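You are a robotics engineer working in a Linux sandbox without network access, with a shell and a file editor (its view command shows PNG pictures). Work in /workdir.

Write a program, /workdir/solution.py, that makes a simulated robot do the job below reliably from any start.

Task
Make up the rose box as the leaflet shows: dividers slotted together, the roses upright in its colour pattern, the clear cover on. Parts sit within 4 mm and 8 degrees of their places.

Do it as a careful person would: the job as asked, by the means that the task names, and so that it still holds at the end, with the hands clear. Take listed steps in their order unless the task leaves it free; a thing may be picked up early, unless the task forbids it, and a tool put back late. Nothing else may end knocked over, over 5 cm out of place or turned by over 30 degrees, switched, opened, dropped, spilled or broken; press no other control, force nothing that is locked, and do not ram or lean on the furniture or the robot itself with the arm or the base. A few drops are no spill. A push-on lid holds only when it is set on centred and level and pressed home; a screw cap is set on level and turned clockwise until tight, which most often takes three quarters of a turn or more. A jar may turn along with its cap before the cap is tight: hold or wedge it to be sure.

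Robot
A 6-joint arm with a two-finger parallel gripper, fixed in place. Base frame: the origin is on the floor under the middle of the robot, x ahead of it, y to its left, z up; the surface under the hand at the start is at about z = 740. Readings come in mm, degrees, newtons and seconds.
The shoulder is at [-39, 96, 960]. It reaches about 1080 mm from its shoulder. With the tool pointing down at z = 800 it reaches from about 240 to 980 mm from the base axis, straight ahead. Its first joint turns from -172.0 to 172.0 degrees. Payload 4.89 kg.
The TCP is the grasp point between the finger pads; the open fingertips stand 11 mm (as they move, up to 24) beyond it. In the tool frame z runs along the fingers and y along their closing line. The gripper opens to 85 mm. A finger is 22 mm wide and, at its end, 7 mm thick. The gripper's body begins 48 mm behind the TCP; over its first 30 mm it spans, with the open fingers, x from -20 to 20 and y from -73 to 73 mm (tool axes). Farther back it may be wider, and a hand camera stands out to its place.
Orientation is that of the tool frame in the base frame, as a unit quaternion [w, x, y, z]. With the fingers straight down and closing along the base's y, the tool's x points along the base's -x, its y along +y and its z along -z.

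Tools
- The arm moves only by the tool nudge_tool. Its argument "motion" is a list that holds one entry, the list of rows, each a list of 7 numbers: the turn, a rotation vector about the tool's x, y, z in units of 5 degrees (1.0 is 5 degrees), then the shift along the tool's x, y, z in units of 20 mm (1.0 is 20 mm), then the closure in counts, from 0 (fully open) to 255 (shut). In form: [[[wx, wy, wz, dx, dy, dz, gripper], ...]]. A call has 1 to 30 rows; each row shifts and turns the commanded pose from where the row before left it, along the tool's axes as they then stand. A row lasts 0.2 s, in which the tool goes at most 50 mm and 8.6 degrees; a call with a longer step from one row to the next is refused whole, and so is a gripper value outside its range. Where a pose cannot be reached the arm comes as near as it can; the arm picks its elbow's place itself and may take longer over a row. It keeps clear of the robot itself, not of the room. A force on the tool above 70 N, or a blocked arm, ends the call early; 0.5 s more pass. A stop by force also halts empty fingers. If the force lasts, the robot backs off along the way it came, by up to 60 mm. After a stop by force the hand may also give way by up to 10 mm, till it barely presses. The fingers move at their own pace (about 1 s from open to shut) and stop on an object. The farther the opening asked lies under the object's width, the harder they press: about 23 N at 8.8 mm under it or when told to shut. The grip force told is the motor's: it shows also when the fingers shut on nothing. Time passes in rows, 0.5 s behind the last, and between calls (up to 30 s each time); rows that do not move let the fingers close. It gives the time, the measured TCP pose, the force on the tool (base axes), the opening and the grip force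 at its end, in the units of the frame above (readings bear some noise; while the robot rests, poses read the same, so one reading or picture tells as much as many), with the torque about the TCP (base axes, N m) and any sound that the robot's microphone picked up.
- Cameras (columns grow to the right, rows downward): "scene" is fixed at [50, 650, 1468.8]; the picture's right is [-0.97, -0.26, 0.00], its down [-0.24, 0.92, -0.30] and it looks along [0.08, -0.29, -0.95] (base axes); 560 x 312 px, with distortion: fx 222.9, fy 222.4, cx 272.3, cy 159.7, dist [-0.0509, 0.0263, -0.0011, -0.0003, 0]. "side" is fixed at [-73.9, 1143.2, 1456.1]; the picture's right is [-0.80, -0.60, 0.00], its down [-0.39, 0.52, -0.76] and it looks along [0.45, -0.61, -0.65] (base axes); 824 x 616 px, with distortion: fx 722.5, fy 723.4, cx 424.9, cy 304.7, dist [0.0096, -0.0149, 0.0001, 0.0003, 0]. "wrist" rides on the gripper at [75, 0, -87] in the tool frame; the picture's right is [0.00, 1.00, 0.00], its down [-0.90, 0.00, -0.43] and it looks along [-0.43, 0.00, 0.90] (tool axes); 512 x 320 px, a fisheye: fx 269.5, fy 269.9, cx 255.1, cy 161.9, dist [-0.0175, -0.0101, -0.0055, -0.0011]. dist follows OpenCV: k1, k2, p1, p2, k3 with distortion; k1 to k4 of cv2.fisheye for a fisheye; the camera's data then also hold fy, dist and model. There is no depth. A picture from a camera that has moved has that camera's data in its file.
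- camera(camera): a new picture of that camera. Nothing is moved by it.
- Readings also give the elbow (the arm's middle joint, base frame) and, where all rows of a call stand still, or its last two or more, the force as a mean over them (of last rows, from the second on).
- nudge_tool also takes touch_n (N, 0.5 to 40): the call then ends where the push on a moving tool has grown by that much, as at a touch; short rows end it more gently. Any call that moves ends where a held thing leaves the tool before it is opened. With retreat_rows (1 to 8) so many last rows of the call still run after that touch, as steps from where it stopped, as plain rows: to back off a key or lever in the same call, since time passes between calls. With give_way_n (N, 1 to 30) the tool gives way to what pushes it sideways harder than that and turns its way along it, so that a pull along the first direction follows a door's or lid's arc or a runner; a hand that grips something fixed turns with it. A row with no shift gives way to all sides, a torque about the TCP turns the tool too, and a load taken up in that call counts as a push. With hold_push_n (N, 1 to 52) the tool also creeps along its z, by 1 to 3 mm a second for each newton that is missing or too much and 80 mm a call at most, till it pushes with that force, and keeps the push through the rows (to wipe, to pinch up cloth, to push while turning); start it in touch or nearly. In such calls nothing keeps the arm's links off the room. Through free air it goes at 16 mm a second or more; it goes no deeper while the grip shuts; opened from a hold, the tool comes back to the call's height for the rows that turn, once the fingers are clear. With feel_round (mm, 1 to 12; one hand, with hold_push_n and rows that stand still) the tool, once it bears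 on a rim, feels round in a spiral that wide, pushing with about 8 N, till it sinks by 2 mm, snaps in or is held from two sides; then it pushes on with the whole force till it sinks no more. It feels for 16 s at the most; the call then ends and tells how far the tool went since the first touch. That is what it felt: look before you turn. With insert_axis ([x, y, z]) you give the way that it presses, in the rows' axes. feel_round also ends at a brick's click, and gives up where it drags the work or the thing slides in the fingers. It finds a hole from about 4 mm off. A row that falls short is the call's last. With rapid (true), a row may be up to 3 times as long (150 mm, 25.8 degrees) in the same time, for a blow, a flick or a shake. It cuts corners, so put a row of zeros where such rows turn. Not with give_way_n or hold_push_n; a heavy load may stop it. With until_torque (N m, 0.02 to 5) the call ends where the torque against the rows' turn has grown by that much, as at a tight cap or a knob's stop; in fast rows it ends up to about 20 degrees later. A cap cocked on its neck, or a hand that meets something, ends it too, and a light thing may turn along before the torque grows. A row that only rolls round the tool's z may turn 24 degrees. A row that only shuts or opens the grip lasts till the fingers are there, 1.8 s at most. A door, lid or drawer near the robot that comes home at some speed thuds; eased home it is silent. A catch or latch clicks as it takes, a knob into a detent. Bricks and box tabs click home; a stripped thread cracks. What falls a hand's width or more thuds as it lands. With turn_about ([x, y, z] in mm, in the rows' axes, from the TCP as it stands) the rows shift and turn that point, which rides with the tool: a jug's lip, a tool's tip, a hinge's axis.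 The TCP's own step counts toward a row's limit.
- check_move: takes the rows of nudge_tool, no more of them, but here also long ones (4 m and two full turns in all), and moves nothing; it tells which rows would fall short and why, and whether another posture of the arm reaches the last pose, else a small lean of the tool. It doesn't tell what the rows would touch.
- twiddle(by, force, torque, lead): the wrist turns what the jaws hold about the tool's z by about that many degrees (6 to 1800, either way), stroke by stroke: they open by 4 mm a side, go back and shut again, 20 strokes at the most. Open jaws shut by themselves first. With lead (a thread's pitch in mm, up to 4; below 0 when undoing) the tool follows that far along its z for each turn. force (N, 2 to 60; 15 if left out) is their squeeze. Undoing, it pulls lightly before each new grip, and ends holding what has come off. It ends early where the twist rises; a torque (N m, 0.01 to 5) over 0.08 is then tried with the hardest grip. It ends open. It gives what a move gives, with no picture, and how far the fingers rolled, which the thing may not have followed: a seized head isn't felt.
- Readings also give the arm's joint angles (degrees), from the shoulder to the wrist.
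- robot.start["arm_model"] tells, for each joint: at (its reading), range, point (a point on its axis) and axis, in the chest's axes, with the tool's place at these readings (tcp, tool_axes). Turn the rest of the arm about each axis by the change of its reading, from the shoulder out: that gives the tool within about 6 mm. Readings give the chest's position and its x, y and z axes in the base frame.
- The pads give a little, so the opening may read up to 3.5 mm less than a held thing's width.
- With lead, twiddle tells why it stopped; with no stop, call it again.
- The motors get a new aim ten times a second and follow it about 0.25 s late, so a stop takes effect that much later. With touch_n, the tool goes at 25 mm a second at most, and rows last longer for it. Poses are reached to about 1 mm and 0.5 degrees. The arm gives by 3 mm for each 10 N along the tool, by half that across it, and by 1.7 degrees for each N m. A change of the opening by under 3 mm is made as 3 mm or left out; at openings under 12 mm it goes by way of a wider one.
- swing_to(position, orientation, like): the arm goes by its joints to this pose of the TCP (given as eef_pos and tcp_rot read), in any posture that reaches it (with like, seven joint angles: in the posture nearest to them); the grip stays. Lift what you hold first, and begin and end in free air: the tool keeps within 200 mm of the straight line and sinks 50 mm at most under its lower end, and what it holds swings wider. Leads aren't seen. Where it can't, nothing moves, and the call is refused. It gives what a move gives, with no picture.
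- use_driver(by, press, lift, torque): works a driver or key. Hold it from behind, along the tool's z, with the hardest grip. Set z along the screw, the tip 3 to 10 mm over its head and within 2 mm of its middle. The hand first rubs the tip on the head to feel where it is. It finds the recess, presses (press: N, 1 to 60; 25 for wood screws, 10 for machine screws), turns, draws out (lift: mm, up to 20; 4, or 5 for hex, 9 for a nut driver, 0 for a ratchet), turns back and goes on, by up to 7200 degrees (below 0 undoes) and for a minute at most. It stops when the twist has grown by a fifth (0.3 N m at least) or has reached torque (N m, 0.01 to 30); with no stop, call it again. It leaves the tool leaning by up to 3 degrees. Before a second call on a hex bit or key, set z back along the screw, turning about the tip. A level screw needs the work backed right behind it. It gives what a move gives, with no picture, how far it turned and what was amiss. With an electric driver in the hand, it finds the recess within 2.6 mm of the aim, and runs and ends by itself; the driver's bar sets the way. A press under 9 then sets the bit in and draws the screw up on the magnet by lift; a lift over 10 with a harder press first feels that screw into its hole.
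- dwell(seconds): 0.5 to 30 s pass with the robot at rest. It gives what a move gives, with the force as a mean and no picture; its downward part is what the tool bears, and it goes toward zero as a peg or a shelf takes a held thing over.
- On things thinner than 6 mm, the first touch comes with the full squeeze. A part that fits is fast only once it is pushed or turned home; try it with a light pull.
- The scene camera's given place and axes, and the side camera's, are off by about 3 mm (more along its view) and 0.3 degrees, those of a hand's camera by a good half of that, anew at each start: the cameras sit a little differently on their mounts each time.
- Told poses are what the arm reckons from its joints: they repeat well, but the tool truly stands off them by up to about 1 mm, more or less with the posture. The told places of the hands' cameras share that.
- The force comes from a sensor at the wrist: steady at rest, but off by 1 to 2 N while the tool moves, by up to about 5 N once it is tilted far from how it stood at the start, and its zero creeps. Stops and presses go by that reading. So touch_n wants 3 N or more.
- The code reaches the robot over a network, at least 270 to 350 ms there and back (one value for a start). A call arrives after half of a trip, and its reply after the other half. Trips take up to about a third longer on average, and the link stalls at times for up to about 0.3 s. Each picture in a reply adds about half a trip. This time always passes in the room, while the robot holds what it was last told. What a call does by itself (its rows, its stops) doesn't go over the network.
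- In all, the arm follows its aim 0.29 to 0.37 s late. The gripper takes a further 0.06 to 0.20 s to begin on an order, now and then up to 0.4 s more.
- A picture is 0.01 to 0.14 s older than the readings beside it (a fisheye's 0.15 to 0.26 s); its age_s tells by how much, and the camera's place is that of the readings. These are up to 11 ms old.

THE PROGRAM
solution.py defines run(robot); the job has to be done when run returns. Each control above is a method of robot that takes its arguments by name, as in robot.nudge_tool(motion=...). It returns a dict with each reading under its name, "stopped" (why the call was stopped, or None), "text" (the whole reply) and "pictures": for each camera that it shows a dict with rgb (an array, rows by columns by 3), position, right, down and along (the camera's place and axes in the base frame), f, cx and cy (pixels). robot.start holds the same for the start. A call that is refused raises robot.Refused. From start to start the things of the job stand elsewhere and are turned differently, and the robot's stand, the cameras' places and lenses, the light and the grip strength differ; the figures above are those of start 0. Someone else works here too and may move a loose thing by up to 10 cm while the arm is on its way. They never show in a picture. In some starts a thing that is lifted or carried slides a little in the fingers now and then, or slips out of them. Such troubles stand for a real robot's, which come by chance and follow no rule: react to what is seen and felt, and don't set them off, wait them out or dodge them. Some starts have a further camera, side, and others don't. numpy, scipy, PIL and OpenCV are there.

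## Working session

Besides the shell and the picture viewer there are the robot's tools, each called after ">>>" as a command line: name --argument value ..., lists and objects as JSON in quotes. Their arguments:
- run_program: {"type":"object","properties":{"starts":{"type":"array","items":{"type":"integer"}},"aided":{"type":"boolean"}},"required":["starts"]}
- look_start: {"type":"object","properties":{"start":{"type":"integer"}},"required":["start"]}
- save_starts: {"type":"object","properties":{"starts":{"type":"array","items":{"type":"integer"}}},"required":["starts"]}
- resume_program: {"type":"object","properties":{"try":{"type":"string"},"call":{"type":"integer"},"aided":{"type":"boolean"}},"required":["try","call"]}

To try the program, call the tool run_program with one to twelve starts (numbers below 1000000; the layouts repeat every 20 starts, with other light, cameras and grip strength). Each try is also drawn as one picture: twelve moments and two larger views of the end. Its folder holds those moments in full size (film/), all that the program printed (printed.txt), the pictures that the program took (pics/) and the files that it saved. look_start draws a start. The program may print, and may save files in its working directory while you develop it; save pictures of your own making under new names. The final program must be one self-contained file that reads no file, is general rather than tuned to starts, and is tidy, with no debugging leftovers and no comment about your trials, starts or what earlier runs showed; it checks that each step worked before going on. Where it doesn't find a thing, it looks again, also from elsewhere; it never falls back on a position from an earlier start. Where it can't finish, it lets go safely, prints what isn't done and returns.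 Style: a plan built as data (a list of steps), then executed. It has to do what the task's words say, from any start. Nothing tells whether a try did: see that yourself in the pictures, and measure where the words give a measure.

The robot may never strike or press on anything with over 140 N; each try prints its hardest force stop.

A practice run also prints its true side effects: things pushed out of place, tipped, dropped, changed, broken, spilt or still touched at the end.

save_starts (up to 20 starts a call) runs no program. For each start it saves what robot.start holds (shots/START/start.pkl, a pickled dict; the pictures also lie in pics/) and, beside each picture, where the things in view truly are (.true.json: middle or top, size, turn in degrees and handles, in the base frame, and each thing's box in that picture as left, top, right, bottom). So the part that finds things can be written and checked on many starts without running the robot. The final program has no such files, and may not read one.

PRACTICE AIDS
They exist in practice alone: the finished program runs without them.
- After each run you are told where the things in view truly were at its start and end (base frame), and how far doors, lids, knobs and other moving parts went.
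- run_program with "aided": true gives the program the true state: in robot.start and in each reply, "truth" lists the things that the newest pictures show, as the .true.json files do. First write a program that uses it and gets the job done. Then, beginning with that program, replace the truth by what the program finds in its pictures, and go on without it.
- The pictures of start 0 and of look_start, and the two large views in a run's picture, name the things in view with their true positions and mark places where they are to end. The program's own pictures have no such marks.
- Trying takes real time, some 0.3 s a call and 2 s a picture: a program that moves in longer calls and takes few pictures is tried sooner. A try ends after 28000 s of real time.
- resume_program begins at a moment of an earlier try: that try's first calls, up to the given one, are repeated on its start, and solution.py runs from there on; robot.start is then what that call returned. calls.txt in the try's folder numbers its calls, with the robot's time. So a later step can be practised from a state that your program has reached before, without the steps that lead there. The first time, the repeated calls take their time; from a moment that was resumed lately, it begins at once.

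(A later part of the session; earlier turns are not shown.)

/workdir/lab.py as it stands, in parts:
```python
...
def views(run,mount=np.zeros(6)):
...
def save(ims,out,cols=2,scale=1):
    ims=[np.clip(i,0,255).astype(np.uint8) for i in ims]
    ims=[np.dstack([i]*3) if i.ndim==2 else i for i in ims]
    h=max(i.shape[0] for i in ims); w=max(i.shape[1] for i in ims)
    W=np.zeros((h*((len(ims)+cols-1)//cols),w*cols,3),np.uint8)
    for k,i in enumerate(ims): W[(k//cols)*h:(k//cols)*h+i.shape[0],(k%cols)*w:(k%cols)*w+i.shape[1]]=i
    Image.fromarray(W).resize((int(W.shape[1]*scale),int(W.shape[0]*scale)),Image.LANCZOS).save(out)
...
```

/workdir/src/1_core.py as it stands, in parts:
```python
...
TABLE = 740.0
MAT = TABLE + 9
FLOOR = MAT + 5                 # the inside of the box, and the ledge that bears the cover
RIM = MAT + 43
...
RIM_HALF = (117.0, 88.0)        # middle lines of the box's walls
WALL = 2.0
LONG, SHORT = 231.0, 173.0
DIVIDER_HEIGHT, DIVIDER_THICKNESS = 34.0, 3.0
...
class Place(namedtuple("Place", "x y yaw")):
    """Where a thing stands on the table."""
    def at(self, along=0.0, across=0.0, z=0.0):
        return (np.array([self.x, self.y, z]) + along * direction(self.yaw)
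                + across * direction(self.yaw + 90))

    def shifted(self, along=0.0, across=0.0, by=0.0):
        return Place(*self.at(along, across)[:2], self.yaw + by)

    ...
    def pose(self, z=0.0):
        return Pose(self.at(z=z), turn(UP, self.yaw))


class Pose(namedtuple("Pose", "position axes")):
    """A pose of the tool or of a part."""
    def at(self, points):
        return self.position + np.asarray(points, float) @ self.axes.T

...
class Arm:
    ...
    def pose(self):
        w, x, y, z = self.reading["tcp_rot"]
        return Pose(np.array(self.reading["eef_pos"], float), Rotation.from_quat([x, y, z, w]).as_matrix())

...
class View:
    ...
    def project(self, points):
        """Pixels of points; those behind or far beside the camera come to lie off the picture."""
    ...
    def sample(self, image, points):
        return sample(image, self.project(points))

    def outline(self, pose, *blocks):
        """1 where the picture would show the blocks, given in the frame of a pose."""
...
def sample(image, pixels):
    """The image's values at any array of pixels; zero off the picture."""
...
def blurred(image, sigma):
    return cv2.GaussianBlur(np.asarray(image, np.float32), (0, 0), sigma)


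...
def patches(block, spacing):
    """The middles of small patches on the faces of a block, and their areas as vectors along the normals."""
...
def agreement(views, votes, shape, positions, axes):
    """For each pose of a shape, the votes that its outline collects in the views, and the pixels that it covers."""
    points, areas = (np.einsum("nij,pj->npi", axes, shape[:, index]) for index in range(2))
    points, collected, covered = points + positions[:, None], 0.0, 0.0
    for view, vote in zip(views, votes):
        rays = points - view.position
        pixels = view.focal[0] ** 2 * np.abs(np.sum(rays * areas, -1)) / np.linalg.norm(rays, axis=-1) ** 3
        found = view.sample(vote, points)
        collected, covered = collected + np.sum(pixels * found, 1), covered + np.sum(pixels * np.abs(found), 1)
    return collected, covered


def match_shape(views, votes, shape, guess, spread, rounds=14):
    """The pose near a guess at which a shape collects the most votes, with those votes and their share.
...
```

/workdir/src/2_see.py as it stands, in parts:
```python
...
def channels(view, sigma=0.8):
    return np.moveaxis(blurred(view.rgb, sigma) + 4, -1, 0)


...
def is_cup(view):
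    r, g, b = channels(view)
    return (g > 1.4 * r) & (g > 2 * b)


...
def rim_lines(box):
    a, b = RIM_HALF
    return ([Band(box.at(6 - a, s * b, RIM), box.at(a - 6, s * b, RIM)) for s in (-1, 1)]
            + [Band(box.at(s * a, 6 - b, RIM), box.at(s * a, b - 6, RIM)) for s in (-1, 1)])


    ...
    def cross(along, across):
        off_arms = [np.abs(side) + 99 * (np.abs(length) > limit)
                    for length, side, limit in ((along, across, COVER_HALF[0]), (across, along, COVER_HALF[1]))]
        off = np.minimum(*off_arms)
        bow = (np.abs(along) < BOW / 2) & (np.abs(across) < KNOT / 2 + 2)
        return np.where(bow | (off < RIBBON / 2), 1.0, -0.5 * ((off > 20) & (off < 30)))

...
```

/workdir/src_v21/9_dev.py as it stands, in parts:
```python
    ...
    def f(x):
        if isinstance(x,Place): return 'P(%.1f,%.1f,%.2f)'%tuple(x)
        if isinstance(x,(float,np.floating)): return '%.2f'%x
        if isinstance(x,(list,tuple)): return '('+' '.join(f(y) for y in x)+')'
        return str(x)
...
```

View /workdir/v/a.png

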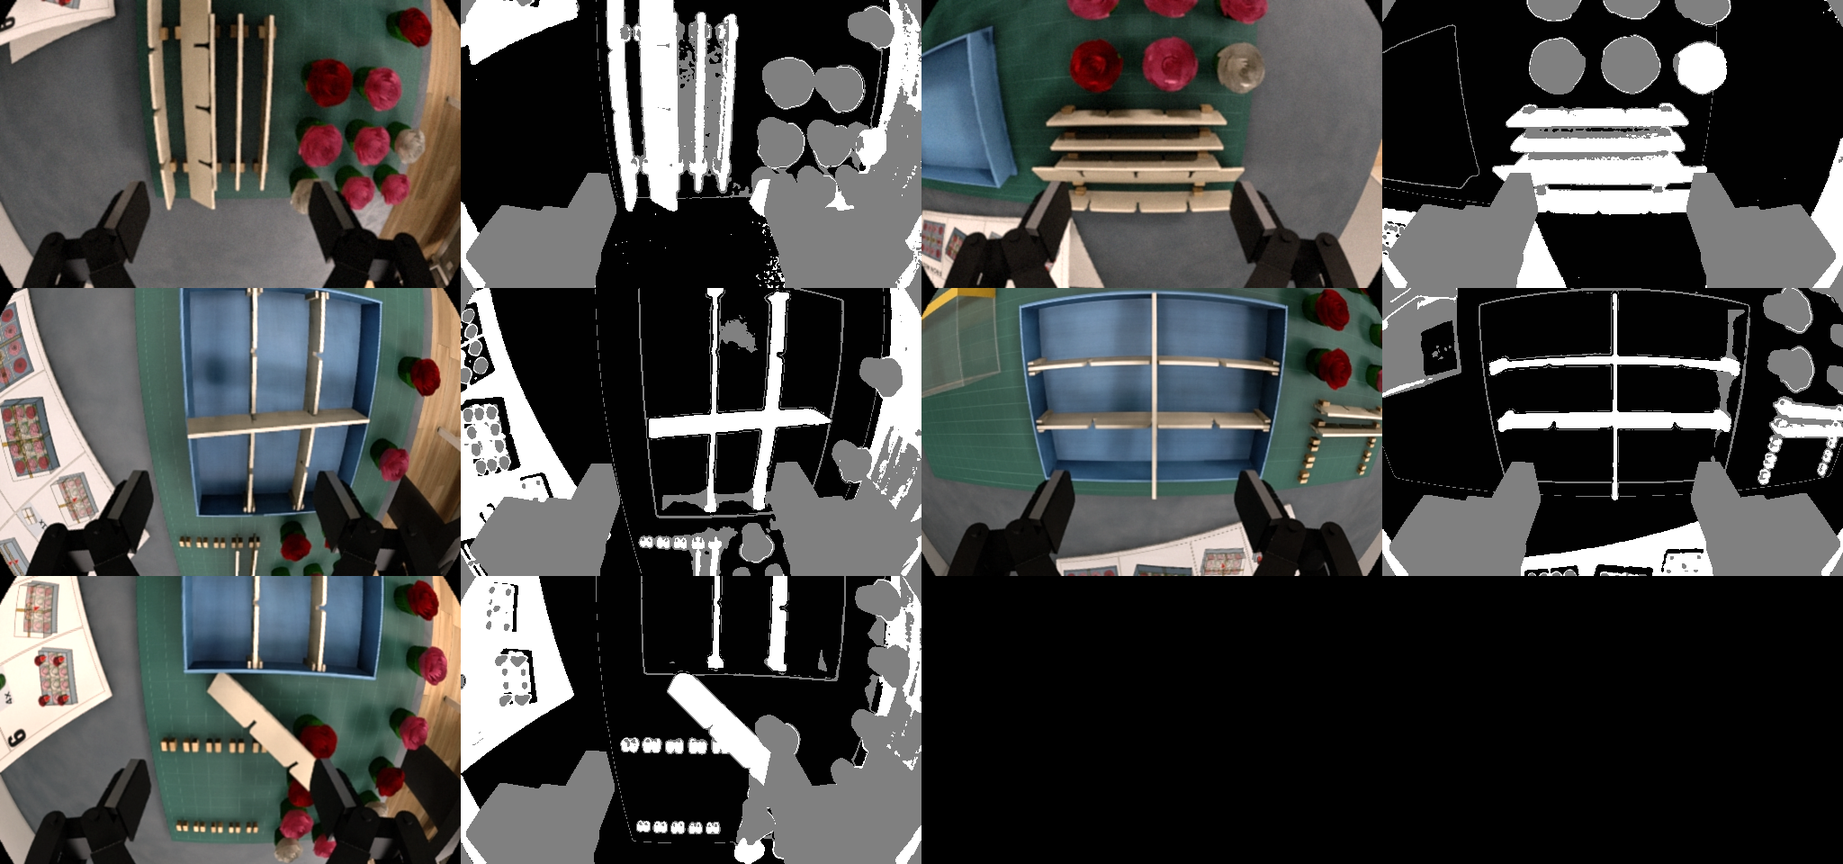

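```bash
cd /workdir && grep "#3[2-9] t\|#4[01] t" runs/022_start110/dev.txt | cut -c1-112; ls runs/022_start110/film; python3 - <<'E'
from lab import *
for r in sorted(glob.glob('runs/022*'))+sorted(glob.glob('runs/013*')):
    L=open(r+'/dev.txt').read().split('\n'); out=[]
    import re
    for i,l in enumerate(L):
        if l.startswith('  held') and i+4<len(L) and 'touch_n\': 4' in L[i+2]:
            F=[float(re.search(r'F \[.*?, .*?, (.*?)\]',x).group(1)) for x in L[i+1:i+5] if ' F ' in x]
            n=0
            for x in L[i+1:]:
                if x.startswith(('  seated','SETBACK')): break
                n+=x.startswith('   #')
            out.append('%.1f/%d'%(F[1]-F[0],n))
    print(r[5:],*out)
vs={v.log['n']:v for v in views('022_start110')}
v=vs[33]; im=np.ascontiguousarray(cv2.resize(np.uint8(np.clip(v.rgb*1.1,0,255)),None,fx=4,fy=4,interpolation=cv2.INTER_CUBIC))
top=783+v.pose.position[2]-792.4
for p in [Place(789.6,64.5,-45.31).at(-115.5,0,top)]+[q for b in rim_lines(Place(777.2,36.0,135.11)) for q in np.linspace(b.start,b.end,20)]:
    cv2.circle(im,tuple(np.int32(v.project(p)*4+1.5)),2,(255,0,0),-1)
save([im[:800,500:1550]],'v/a.png',1,1)
E
```

```text
   #32 t 59.30 [764.2, 90.4, 863.9] F [0.2, 0.2, 0.1] M [-0.02, 0.05, 0.0] w 2.90 16.50   
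   #34 t 61.20 [771.4, 82.8, 846.2] F [-0.2, 0.5, -0.3] M [-0.07, -0.01, 0.0] w 2.90 16.50   
   #35 t 63.20 [771.6, 83.0, 835.1] F [0.5, 0.3, 2.4] M [0.06, 0.18, -0.01] w 2.90 15.80 {'touch_n': 4}  
   #36 t 64.80 [770.1, 83.9, 834.3] F [1.8, -0.2, 3.1] M [0.0, 0.2, -0.01] w 2.90 16.10 {'touch_n': 6}  
   #37 t 66.10 [771.2, 82.7, 829.5] F [0.3, 0.6, 2.3] M [0.13, 0.21, -0.01] w 2.90 15.90 {'touch_n': 5}  
   #38 t 68.00 [771.5, 82.6, 822.7] F [0.1, 0.3, 1.1] M [-0.09, -0.02, 0.01] w 2.90 16.20 {'touch_n': 3.5} stopp
   #39 t 69.60 [771.5, 83.1, 829.3] F [-0.1, 0.2, 0.1] M [-0.02, -0.04, 0.01] w 2.90 15.50 {'touch_n': 5}  
   #40 t 71.10 [771.2, 84.8, 823.0] F [-0.7, 0.4, 3.2] M [-0.16, -0.07, 0.0] w 2.90 16.00 {'touch_n': 3.5}  
   #41 t 72.50 [771.0, 84.8, 823.0] F [0.2, 0.0, 0.7] M [-0.08, 0.0, -0.03] w 2.90 16.10 {'touch_n': 5} stopped 
00_0s.png
01_14s.png
02_33s.png
03_46s.png
04_59s.png
05_76s.png
06_86s.png
07_106s.png
08_120s.png
09_138s.png
10_167s.png
11_181s.png
022_start100 0.3/7
022_start101 0.5/4
022_start102
022_start103 -0.1/7
022_start104
022_start105 0.2/7 0.3/7
022_start106
022_start107 -0.1/7
022_start108
022_start109 -0.4/7
022_start110 2.7/24
022_start115 0.2/7 -0.4/7 0.0/9 0.6/7
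013_start21 0.1/7 -0.1/7 -0.5/9 0.0/7 0.1/7
013_start25 0.8/7 0.6/7 0.6/7 0.1/7 0.1/9
013_start26 0.9/7 0.5/7 -0.2/7 0.1/7 -0.2/7
013_start30 -0.1/7 -0.8/7 -0.9/7 0.2/11 0.3/7
013_start32 -0.9/7 0.5/7 0.8/7 -0.9/9 0.0/7
013_start36 -0.1/7 0.0/7 0.3/7
013_start43 0.1/7 0.1/7 0.4/7 0.1/7 0.6/9
013_start47 0.2/7 0.3/7 -0.3/7 -0.1/7 0.2/7
```

View /workdir/v/a.png

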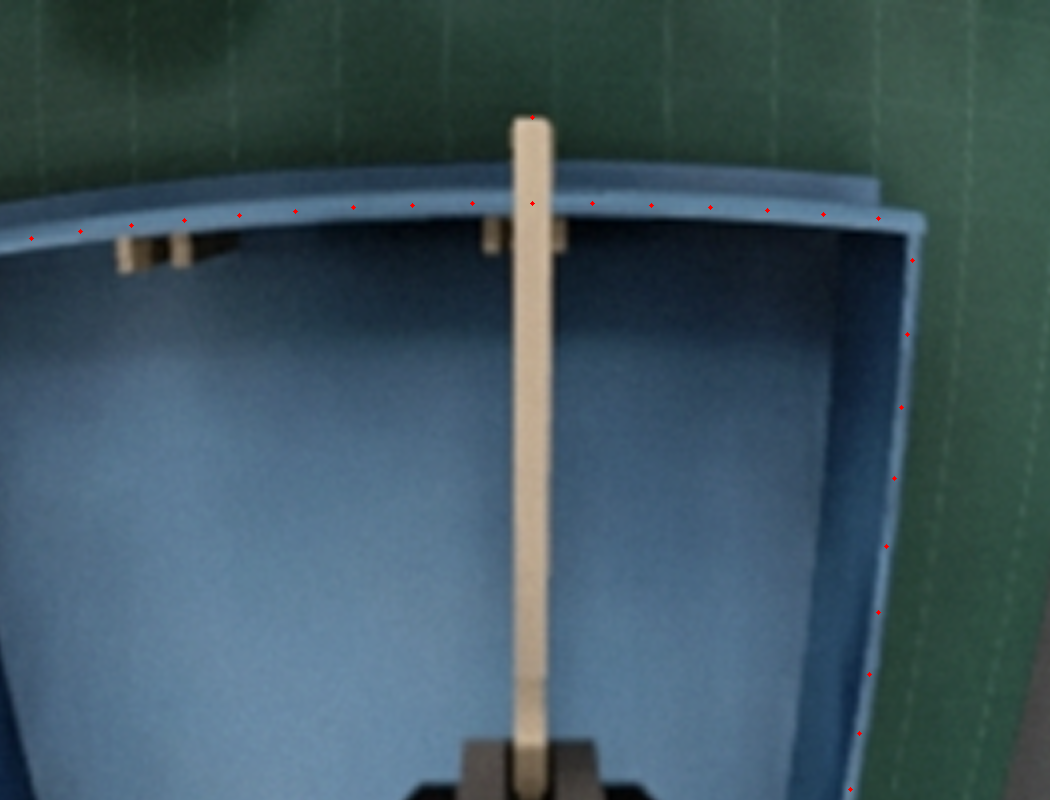

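```bash
cd /workdir && cat > plates.py <<'E'
Plate = namedtuple("Plate", "pose length")      # the pose's x runs along a divider, its z to the top edge


def plate_block(length):
    return tuple((-size / 2, size / 2) for size in (length, DIVIDER_THICKNESS, DIVIDER_HEIGHT))


def wall_blocks():
    (a, b), height = np.add(RIM_HALF, WALL / 2), (FLOOR, RIM)
    return ([((-a, a), sorted((s * b, s * (b - WALL))), height) for s in (-1, 1)]
            + [(sorted((s * a, s * (a - WALL))), (-b, b), height) for s in (-1, 1)])


def board_votes(view, box):
    """1 where a picture shows a divider's board, -1 where it shows the ground, 0 where a board may be hidden."""
    r, g, b = channels(view, 0.6)
    board = (r > 1.08 * b) & (r > g) & (r < 1.3 * g) & (b > 0.58 * g) & (g > 25)
    ground = (r < 1.08 * g) & ~board & ~is_cup(view) & (view.outline(box.pose(), *wall_blocks()) == 0)
    return (1.0 * board - ground) * view.clear


def spot_plates(views, box, centre, count=5):
    """The dividers in the views, however they lie: each in turn is fitted to the board that is left unexplained."""
    votes, generator, plates = [board_votes(view, box) for view in views], np.random.default_rng(0), []
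    low, high, cell = np.array([-400, -230, TABLE]), np.array([400, 230, RIM + 60]), 3.0
    points = centre.pose().at(np.moveaxis(np.mgrid[tuple(slice(a, b, cell) for a, b in zip(low, high))], 0, -1))
    pixels = [view.project(points).astype(np.float32) for view in views]
    for _ in range(count):
        found = np.array([sample(vote, at) for vote, at in zip(votes, pixels)])
        against, backing = np.sum(found < -0.7, 0), np.sum(found > 0.3, 0)
        worth = np.where(against > 0, -1.0 * np.minimum(against, 3), np.minimum(backing, 5))
        hull = points[worth >= 3]
        if len(hull) < 100:
            break
        fits = []
        blurs = [blurred(np.where(vote < 0, 2 * vote, vote), 1.0) for vote in votes]
        for length in (LONG, SHORT):
            a, b, c = (hull[generator.integers(len(hull), size=200000)] for _ in range(3))
            keep = (np.linalg.norm(a - b, axis=1) > 60) & (np.linalg.norm(a - b, axis=1) < length)
            a, b = a[keep][:40000], b[keep][:40000]
            along = (b - a) / np.linalg.norm(b - a, axis=1)[:, None]
            normal = np.cross(along, generator.normal(size=a.shape))
            normal /= np.linalg.norm(normal, axis=1)[:, None]
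            axes = np.stack([along, normal, np.cross(along, normal)], -1)
            middles = (a + b) / 2
            probes = np.array([[x, 0, z] for x in np.linspace(-0.47, 0.47, 12) * length for z in (-13, 0, 13)])
            local = (middles[:, None] + np.einsum("nij,pj->npi", axes, probes) - centre.pose().position) @ centre.pose().axes
            index = np.clip(np.round((local - low) / cell).astype(int), 0, np.array(worth.shape) - 1)
            score = worth[tuple(np.moveaxis(index, -1, 0))].sum(1)
            for best in np.argsort(-score)[:3]:
                pose, total, share = match_shape(views, blurs, patches(plate_block(length), 9), Pose(middles[best], axes[best]), [8, 2, 3, 15, 2, 1.5])
                fits.append((total, share, Plate(pose, length)))
        total, share, plate = max(fits, key=lambda fit: fit[0])
        note("   plate", [(int(f[0]), round(f[1], 2)) for f in fits])
        if share < 0.4:
            break
        plates.append(plate)
        votes = [np.where(cv2.dilate(view.outline(plate.pose, plate_block(plate.length)), np.ones((3, 3))) > 0, np.minimum(vote, 0), vote)
                 for view, vote in zip(views, votes)]
    return plates
E
cat > t38.py <<'E'
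from lab import *
import sys,time,re
exec(open('plates.py').read())
if '-q' in sys.argv:
    def note(*a): pass
for r in [a for a in sys.argv[1:] if a[0]!='-']:
    vs=views(r); txt=open(f'runs/{r}/dev.txt').read()
    box=Place(*map(float,re.findall(r'box P\((.*?)\)',txt)[-1].split(',')))
    k=int(re.findall(r'#(\d+) picture wrist\nsurvey',txt)[-1])
    use=[v for v in vs if v.log['n']>k]
    T=[t for t in vs[-1].log['truth'] if 'divider' in t['name']]
    t0=time.time()
    P=spot_plates(use,box,box.shifted(150,0))
    print(r,len(use),'views %.0fs'%(time.time()-t0),len(P))
    for p in P:
        t=min(T,key=lambda t:np.linalg.norm(p.pose.position-t['centre']))
        err=p.pose.position-t['centre']; tilt=np.degrees(np.arccos(abs(p.pose.axes[2,2])))
        bad=np.linalg.norm(err)>2.5 or abs(tilt-t['tilt'])>4 or (t['name'][0]=='l')!=(p.length==LONG)
        if bad or t['tilt']>2 or '-q' not in sys.argv: print('  ',p.length,t['name'][:5],'err',err,'tilt %.0f/%d'%(tilt,t['tilt']),'BAD' if bad else '')
E
python3 t38.py 022_start102 022_start115
```

```text
   plate [(27184, np.float64(0.95)), (27165, np.float64(0.94)), (27166, np.float64(0.94)), (46047, np.float64(0.97)), (46048, np.float64(0.97)), (46050, np.float64(0.97))]
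   plate [(27170, np.float64(0.94)), (27163, np.float64(0.94)), (27166, np.float64(0.94)), (22415, np.float64(0.95)), (22416, np.float64(0.95)), (22031, np.float64(0.93))]
   plate [(13206, np.float64(1.0)), (13184, np.float64(1.0)), (14074, np.float64(0.93)), (11638, np.float64(0.96)), (10633, np.float64(1.0)), (10393, np.float64(1.0))]
   plate [(27607, np.float64(0.99)), (26227, np.float64(0.98)), (21942, np.float64(0.88)), (23312, np.float64(1.0)), (23379, np.float64(0.99)), (23863, np.float64(0.97))]
   plate [(21081, np.float64(0.98)), (21083, np.float64(0.98)), (6277, np.float64(0.96)), (13316, np.float64(0.97)), (13317, np.float64(0.97)), (17123, np.float64(0.99))]
022_start102 12 views 57s 5
   173.0 long  err [ -3.   -12.8   -3.79] tilt 89/53 BAD
   231.0 long  err [  76.92 -210.74  -13.32] tilt 61/0 BAD
   231.0 short err [-149.6  -74.8   72.8] tilt 25/0 BAD
   231.0 long  err [  84.01 -194.99   82.56] tilt 40/0 BAD
   231.0 long  err [-0.53 -2.72  2.38] tilt 5/0 BAD
   plate [(20956, np.float64(0.83)), (19396, np.float64(0.87)), (19458, np.float64(0.79)), (45466, np.float64(0.98)), (45465, np.float64(0.98)), (45467, np.float64(0.98))]
   plate [(19971, np.float64(0.86)), (22295, np.float64(0.96)), (22357, np.float64(0.95)), (18157, np.float64(0.97)), (18363, np.float64(0.94)), (18182, np.float64(0.9))]
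   plate [(18884, np.float64(0.98)), (18885, np.float64(0.98)), (10182, np.float64(0.99)), (18575, np.float64(0.98)), (5259, np.float64(1.0)), (6462, np.float64(0.99))]
   plate [(9509, np.float64(1.0)), (8481, np.float64(1.0)), (10172, np.float64(1.0)), (7786, np.float64(0.93)), (18673, np.float64(0.99)), (4532, np.float64(0.99))]
   plate [(9032, np.float64(1.0)), (9481, np.float64(1.0)), (2200, np.float64(0.95)), (4219, np.float64(1.0)), (7545, np.float64(1.0)), (7602, np.float64(0.97))]
022_start115 11 views 49s 5
   173.0 short err [ 1.64 -0.15  1.14] tilt 69/65 
   231.0 long  err [-46.91 193.49 -11.64] tilt 54/0 BAD
   231.0 long  err [-3.84 -0.01  3.16] tilt 1/0 BAD
   173.0 long  err [-87.65 213.47  35.82] tilt 36/0 BAD
   231.0 long  err [  42.97 -167.66   10.35] tilt 43/0 BAD
```

```bash
cd /workdir && cat > t37.py <<'E'
from lab import *
import re
exec(open('plates.py').read())
ims=[]
for r,ks in (('022_start102',(-12,-10)),('022_start110',(-12,)),('022_start103',(-12,))):
    vs=views(r); txt=open(f'runs/{r}/dev.txt').read()
    box=Place(*map(float,re.findall(r'box P\((.*?)\)',txt)[-1].split(',')))
    for k in ks:
        v=vs[k]; c=(slice(0,250),slice(130,400)); ims.append((np.sqrt(v.rgb/255)*270)[c]); ims.append((128+127*board_votes(v,box))[c])
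    v=vs[ks[0]]; print(r); print(np.int32(blurred(v.rgb,0.6)[120,205:320:3].T))
save(ims,'v/a.png',4,1.6)
E
python3 t37.py
```

```text
022_start102
[[129 143 148 149 115  62  41  35  33  18 160 154  17  16  18  21  23  19  19  57 203 123  22  20  19  23  23  23  29  50 119 203  62  36  36  37  39  38  38]
 [111 121 125 128  96  50  32  25  27  13 141 134  18  21  22  24  26  21  22  51 178 110  25  26  25  27  27  26  28  38 101 181  64  49  50  51  54  54  55]
 [ 89  98 100 104  77  35  18  13  17   6 120 116  14  19  20  21  23  19  21  37 157  96  21  23  20  23  24  25  21  20  81 161  52  42  40  42  46  44  46]]
022_start110
[[152  58  32  37  40  43  43  42  49 218 150  53  42  44  48  49  50  48  49 119 234  77  53  51  53  51  50  50  50  51 197 184  63  63  63  66  64  62  64]
 [136  56  42  47  49  52  53  50  52 201 134  53  49  51  56  58  58  56  56 111 216  79  64  60  61  61  58  58  48  38 179 173  76  78  80  83  83  82  83]
 [114  45  35  40  43  45  46  45  42 177 111  43  44  47  51  51  52  50  50  95 193  68  58  54  55  54  52  52  37  21 155 153  66  70  70  74  73  73  74]]
022_start103
[[196 159 118  50  25  29  32  36  72 214 146  53  29  30  33  35  34  33  32 111 212  45  36  38  41  38  38  36  48  64 180 182  55  60  60  58  60  61  62]
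 [178 140 107  52  35  36  40  41  70 194 131  50  33  36  39  41  40  38  36 103 193  49  44  43  45  45  42  43  46  55 162 170  70  75  74  77  78  79  80]
 [157 122  86  40  28  31  34  34  58 175 111  41  29  29  33  35  35  31  29  90 176  37  36  37  40  39  35  35  31  30 142 154  59  67  66  68  68  69  71]]
```

View /workdir/v/a.png

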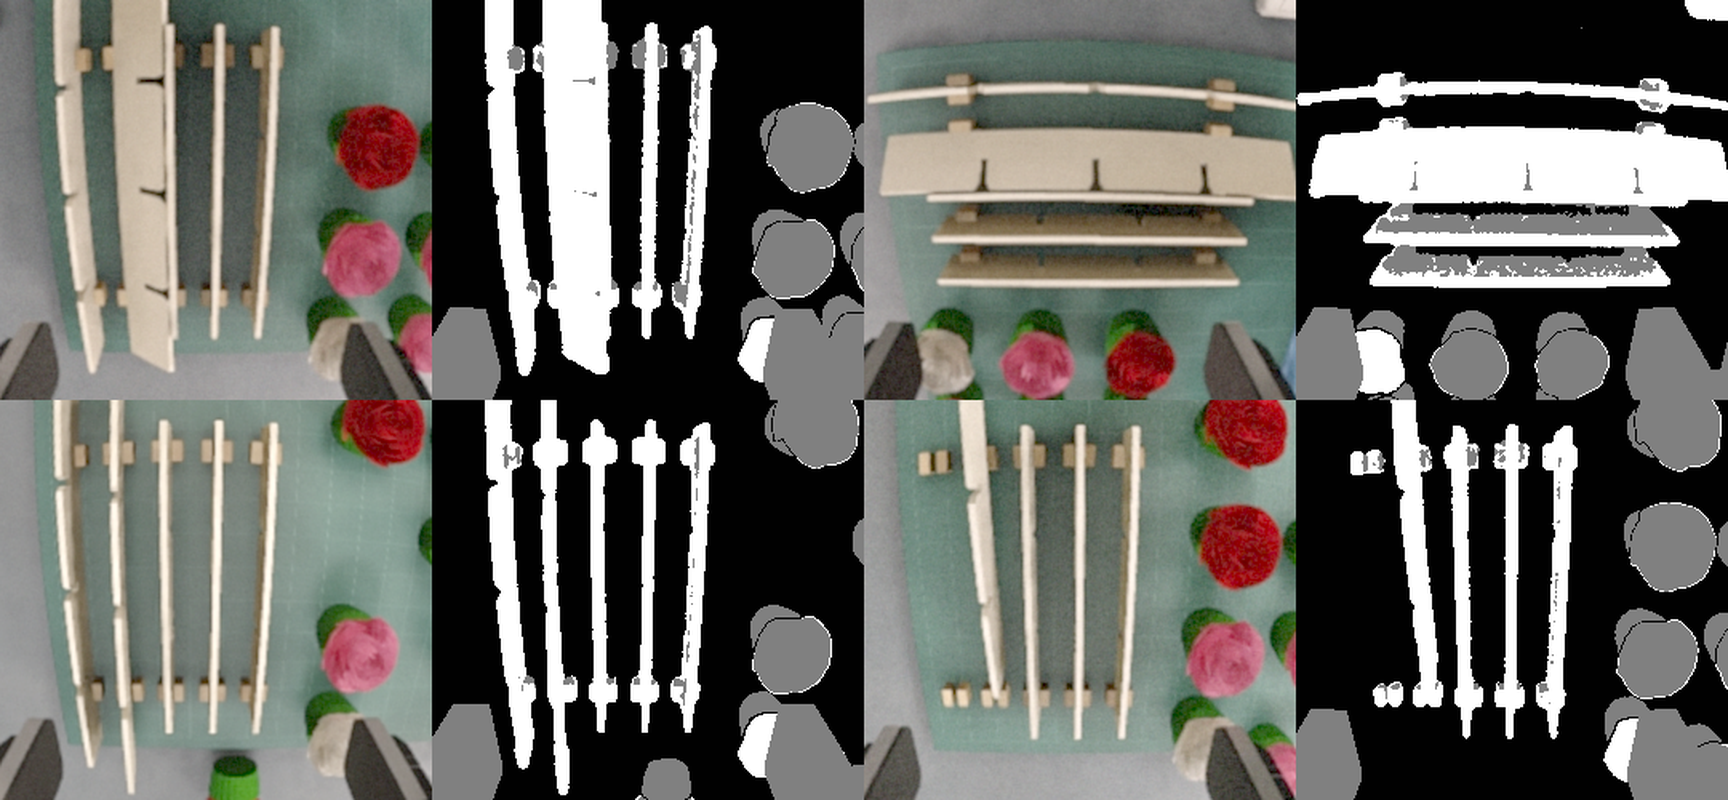

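```bash
cd /workdir && cat > plates.py <<'E'
Plate = namedtuple("Plate", "pose length")      # the pose's x runs along a divider, its z to the top edge


def plate_block(length):
    return tuple((-size / 2, size / 2) for size in (length, DIVIDER_THICKNESS, DIVIDER_HEIGHT))


def wall_blocks():
    (a, b), height = np.add(RIM_HALF, WALL / 2), (FLOOR, RIM)
    return ([((-a, a), sorted((s * b, s * (b - WALL))), height) for s in (-1, 1)]
            + [(sorted((s * a, s * (a - WALL))), (-b, b), height) for s in (-1, 1)])


def board_votes(view, box):
    """1 where a picture shows a divider's board, -1 where it shows the ground, 0 where a board may be hidden."""
    r, g, b = channels(view, 0.5)
    tan = (r > 1.08 * b) & (r > g) & (r < 1.36 * g) & (b > 0.48 * g) & (g > 20)
    ground = (r < 1.08 * g) & ~tan & ~is_cup(view) & (view.outline(box.pose(), *wall_blocks()) == 0)
    halo = (r < 0.6 * cv2.dilate(r, np.ones((5, 5)))) & (cv2.dilate(np.uint8(ground), np.ones((5, 5))) > 0)
    return (1.0 * (tan & ~halo) - (ground | tan & halo)) * view.clear


def spot_plates(views, box, centre, count=5):
    """The dividers in the views, however they lie: each in turn is fitted to the board that is left unexplained."""
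    votes, generator, plates = [board_votes(view, box) for view in views], np.random.default_rng(0), []
    low, high, cell = np.array([-320, -165, TABLE]), np.array([330, 170, RIM + 60]), 3.0
    points = centre.pose().at(np.moveaxis(np.mgrid[tuple(slice(a, b, cell) for a, b in zip(low, high))], 0, -1))
    pixels = [view.project(points).astype(np.float32) for view in views]
    for _ in range(count):
        found = np.array([sample(cv2.dilate(vote, np.ones((3, 3))), at) for vote, at in zip(votes, pixels)])
        against, backing = np.sum(found < -0.7, 0), np.sum(found > 0.3, 0)
        worth = np.where(against > 0, -1.0 * np.minimum(against, 3), np.minimum(backing, 5))
        hull = points[worth >= 3]
        if len(hull) < 100:
            break
        fits = []
        blurs = [blurred(np.where(vote < 0, NEG * vote, vote), 0.7) for vote in votes]
        for length in (LONG, SHORT):
            a, b = (hull[generator.integers(len(hull), size=200000)] for _ in range(2))
            keep = (np.linalg.norm(a - b, axis=1) > 60) & (np.linalg.norm(a - b, axis=1) < length)
            a, b = a[keep][:40000], b[keep][:40000]
            along = (b - a) / np.linalg.norm(b - a, axis=1)[:, None]
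            normal = np.cross(along, generator.normal(size=a.shape))
            normal /= np.linalg.norm(normal, axis=1)[:, None]
            axes = np.stack([along, normal, np.cross(along, normal)], -1)
            middles = (a + b) / 2
            probes = np.array([[x, 0, z] for x in np.linspace(-0.47, 0.47, 12) * length for z in (-13, 0, 13)])
            local = (middles[:, None] + np.einsum("nij,pj->npi", axes, probes) - centre.pose().position) @ centre.pose().axes
            index = np.clip(np.round((local - low) / cell).astype(int), 0, np.array(worth.shape) - 1)
            score = worth[tuple(np.moveaxis(index, -1, 0))].sum(1)
            for best in np.argsort(-score)[:3]:
                pose, total, share = match_shape(views, blurs, patches(plate_block(length), 9), Pose(middles[best], axes[best]), [8, 2, 3, 15, 2, 1.5])
                fits.append((total, share, Plate(pose, length)))
        total, share, plate = max(fits, key=lambda fit: fit[0])
        note("   plate", len(hull), *["%d/%.2f"%f[:2] for f in fits])
        if share < 0.4:
            break
        plates.append(plate)
        votes = [np.where(cv2.dilate(view.outline(plate.pose, plate_block(plate.length)), np.ones((3, 3))) > 0, np.minimum(vote, 0), vote)
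                 for view, vote in zip(views, votes)]
    return plates
NEG=3
E
python3 t38.py 022_start102 > /tmp/a & python3 t38.py 022_start115; wait; cat /tmp/a
```

```text
   plate 46910 18053/0.92 18050/0.92 18055/0.92 15170/0.93 42892/0.95 42888/0.95
   plate 35786 18058/0.92 18053/0.92 18853/0.99 14728/0.78 15169/0.93 15162/0.93
   plate 23927 18049/0.92 18062/0.92 18045/0.92 15167/0.93 15168/0.93 14210/0.88
   plate 18812 6604/0.30 6608/0.30 6612/0.30 12477/0.75 12477/0.75 12479/0.75
   plate 16561 13458/0.96 12922/0.98 12581/0.98 10243/0.62 10240/0.62 2385/0.19
022_start115 11 views 54s 5
   173.0 short err [ 2.55  2.13 -0.87] tilt 66/65 BAD
   231.0 long  err [ -47.49 -119.67   60.83] tilt 35/0 BAD
   231.0 long  err [-4.07 -0.08  2.8 ] tilt 1/0 BAD
   173.0 short err [-0.5  -1.12  2.14] tilt 2/1 
   231.0 short err [ -73.02 -138.21   55.08] tilt 32/65 BAD
   plate 54682 48981/0.93 48981/0.93 48983/0.93 43482/0.94 43516/0.95 43520/0.96
   plate 43621 22622/0.99 21315/1.00 22646/0.99 15021/0.94 17648/1.00 17658/1.00
   plate 28889 18517/0.93 18516/0.93 18520/0.93 14350/0.89 11632/0.88 15017/0.94
   plate 24532 3148/0.15 4672/0.18 3150/0.15 11636/0.88 14348/0.89 11634/0.88
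   plate 21961 3155/0.15 7917/1.00 8130/1.00 11633/0.88 11635/0.89 11634/0.88
022_start102 12 views 57s 5
   231.0 long  err [-1.44  1.75 -1.3 ] tilt 64/53 BAD
   231.0 short err [-159.16 -126.38   66.13] tilt 43/0 BAD
   231.0 long  err [-0.27  2.07  1.55] tilt 1/0 BAD
   173.0 short err [0.14 2.01 1.86] tilt 0/0 BAD
   173.0 short err [0.12 1.57 1.9 ] tilt 1/0 
```

```bash
cd /workdir && python3 - <<'E'
s=open('plates.py').read()
s=s.replace("""    return (1.0 * (tan & ~halo) - (ground | tan & halo)) * view.clear""","""    on_table = view.outline(box.pose(MAT), ((-600, 600), (-175, 215), (0, 0)))
    return (on_table * (tan & ~halo) - (ground | tan & halo)) * view.clear""")
open('plates.py','w').write(s)
E
export OMP_NUM_THREADS=1; python3 t38.py -q 022_start10{2,3,4,5,6} > /tmp/a & python3 t38.py -q 022_start1{07,08,09,10,15}; wait; cat /tmp/a
```

```text
022_start107 12 views 51s 5
   231.0 long  err [ 0.18 -4.07  0.83] tilt 9/10 BAD
   173.0 short err [0.33 2.03 1.67] tilt 1/0 BAD
   231.0 short err [-172.96  -86.01   46.17] tilt 80/0 BAD
022_start108 12 views 49s 5
   231.0 long  err [-0.55  4.08  1.21] tilt 1/0 BAD
   173.0 long  err [-0.5  31.68  7.02] tilt 10/11 BAD
   173.0 short err [0.23 2.62 1.05] tilt 1/0 BAD
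022_start109 12 views 51s 5
   231.0 long  err [ 0.25 -3.7   0.82] tilt 9/10 BAD
   173.0 short err [0.58 2.12 1.54] tilt 0/0 BAD
   173.0 short err [0.57 1.74 1.78] tilt 1/0 BAD
   231.0 long  err [-124.78  107.21   23.88] tilt 72/10 BAD
022_start110 12 views 56s 5
   231.0 long  err [-2.78  2.75  0.87] tilt 1/0 BAD
   231.0 long  err [-0.97  0.24  1.  ] tilt 7/7 
   173.0 short err [-1.53  1.73  1.6 ] tilt 1/0 BAD
022_start115 11 views 49s 4
   173.0 short err [ 2.56  2.13 -0.84] tilt 66/65 BAD
   231.0 long  err [-4.1  -0.08  2.8 ] tilt 1/0 BAD
   173.0 short err [-0.77 -0.19  3.47] tilt 1/0 BAD
022_start102 12 views 51s 5
   231.0 long  err [-1.45  1.74 -1.29] tilt 64/53 BAD
   231.0 long  err [-0.28  2.    1.57] tilt 1/0 BAD
   173.0 short err [0.14 2.03 1.86] tilt 0/0 BAD
   231.0 short err [-169.84  -56.16   48.53] tilt 81/0 BAD
022_start103 12 views 49s 5
   231.0 long  err [-0.2  -2.78  1.13] tilt 11/11 BAD
   173.0 short err [-0.16  2.37  1.28] tilt 0/0 BAD
   231.0 long  err [-185.43  116.67   41.39] tilt 76/0 BAD
022_start104 12 views 51s 5
   231.0 long  err [ 1.07  2.61 -1.23] tilt 17/17 BAD
   231.0 long  err [0.6  3.26 1.43] tilt 1/0 BAD
022_start105 12 views 56s 5
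   231.0 long  err [-0.05  3.51  1.81] tilt 2/0 BAD
   173.0 short err [-1.93  0.17  0.41] tilt 10/10 
   231.0 long  err [-129.37   71.67   39.49] tilt 77/0 BAD
022_start106 11 views 49s 5
   231.0 long  err [-0.99  3.39 -2.82] tilt 64/53 BAD
   231.0 long  err [0.22 4.48 0.68] tilt 1/0 BAD
   173.0 short err [-0.07  3.06  1.57] tilt 1/0 BAD
   231.0 short err [-173.94  -81.2    38.58] tilt 57/0 BAD
```

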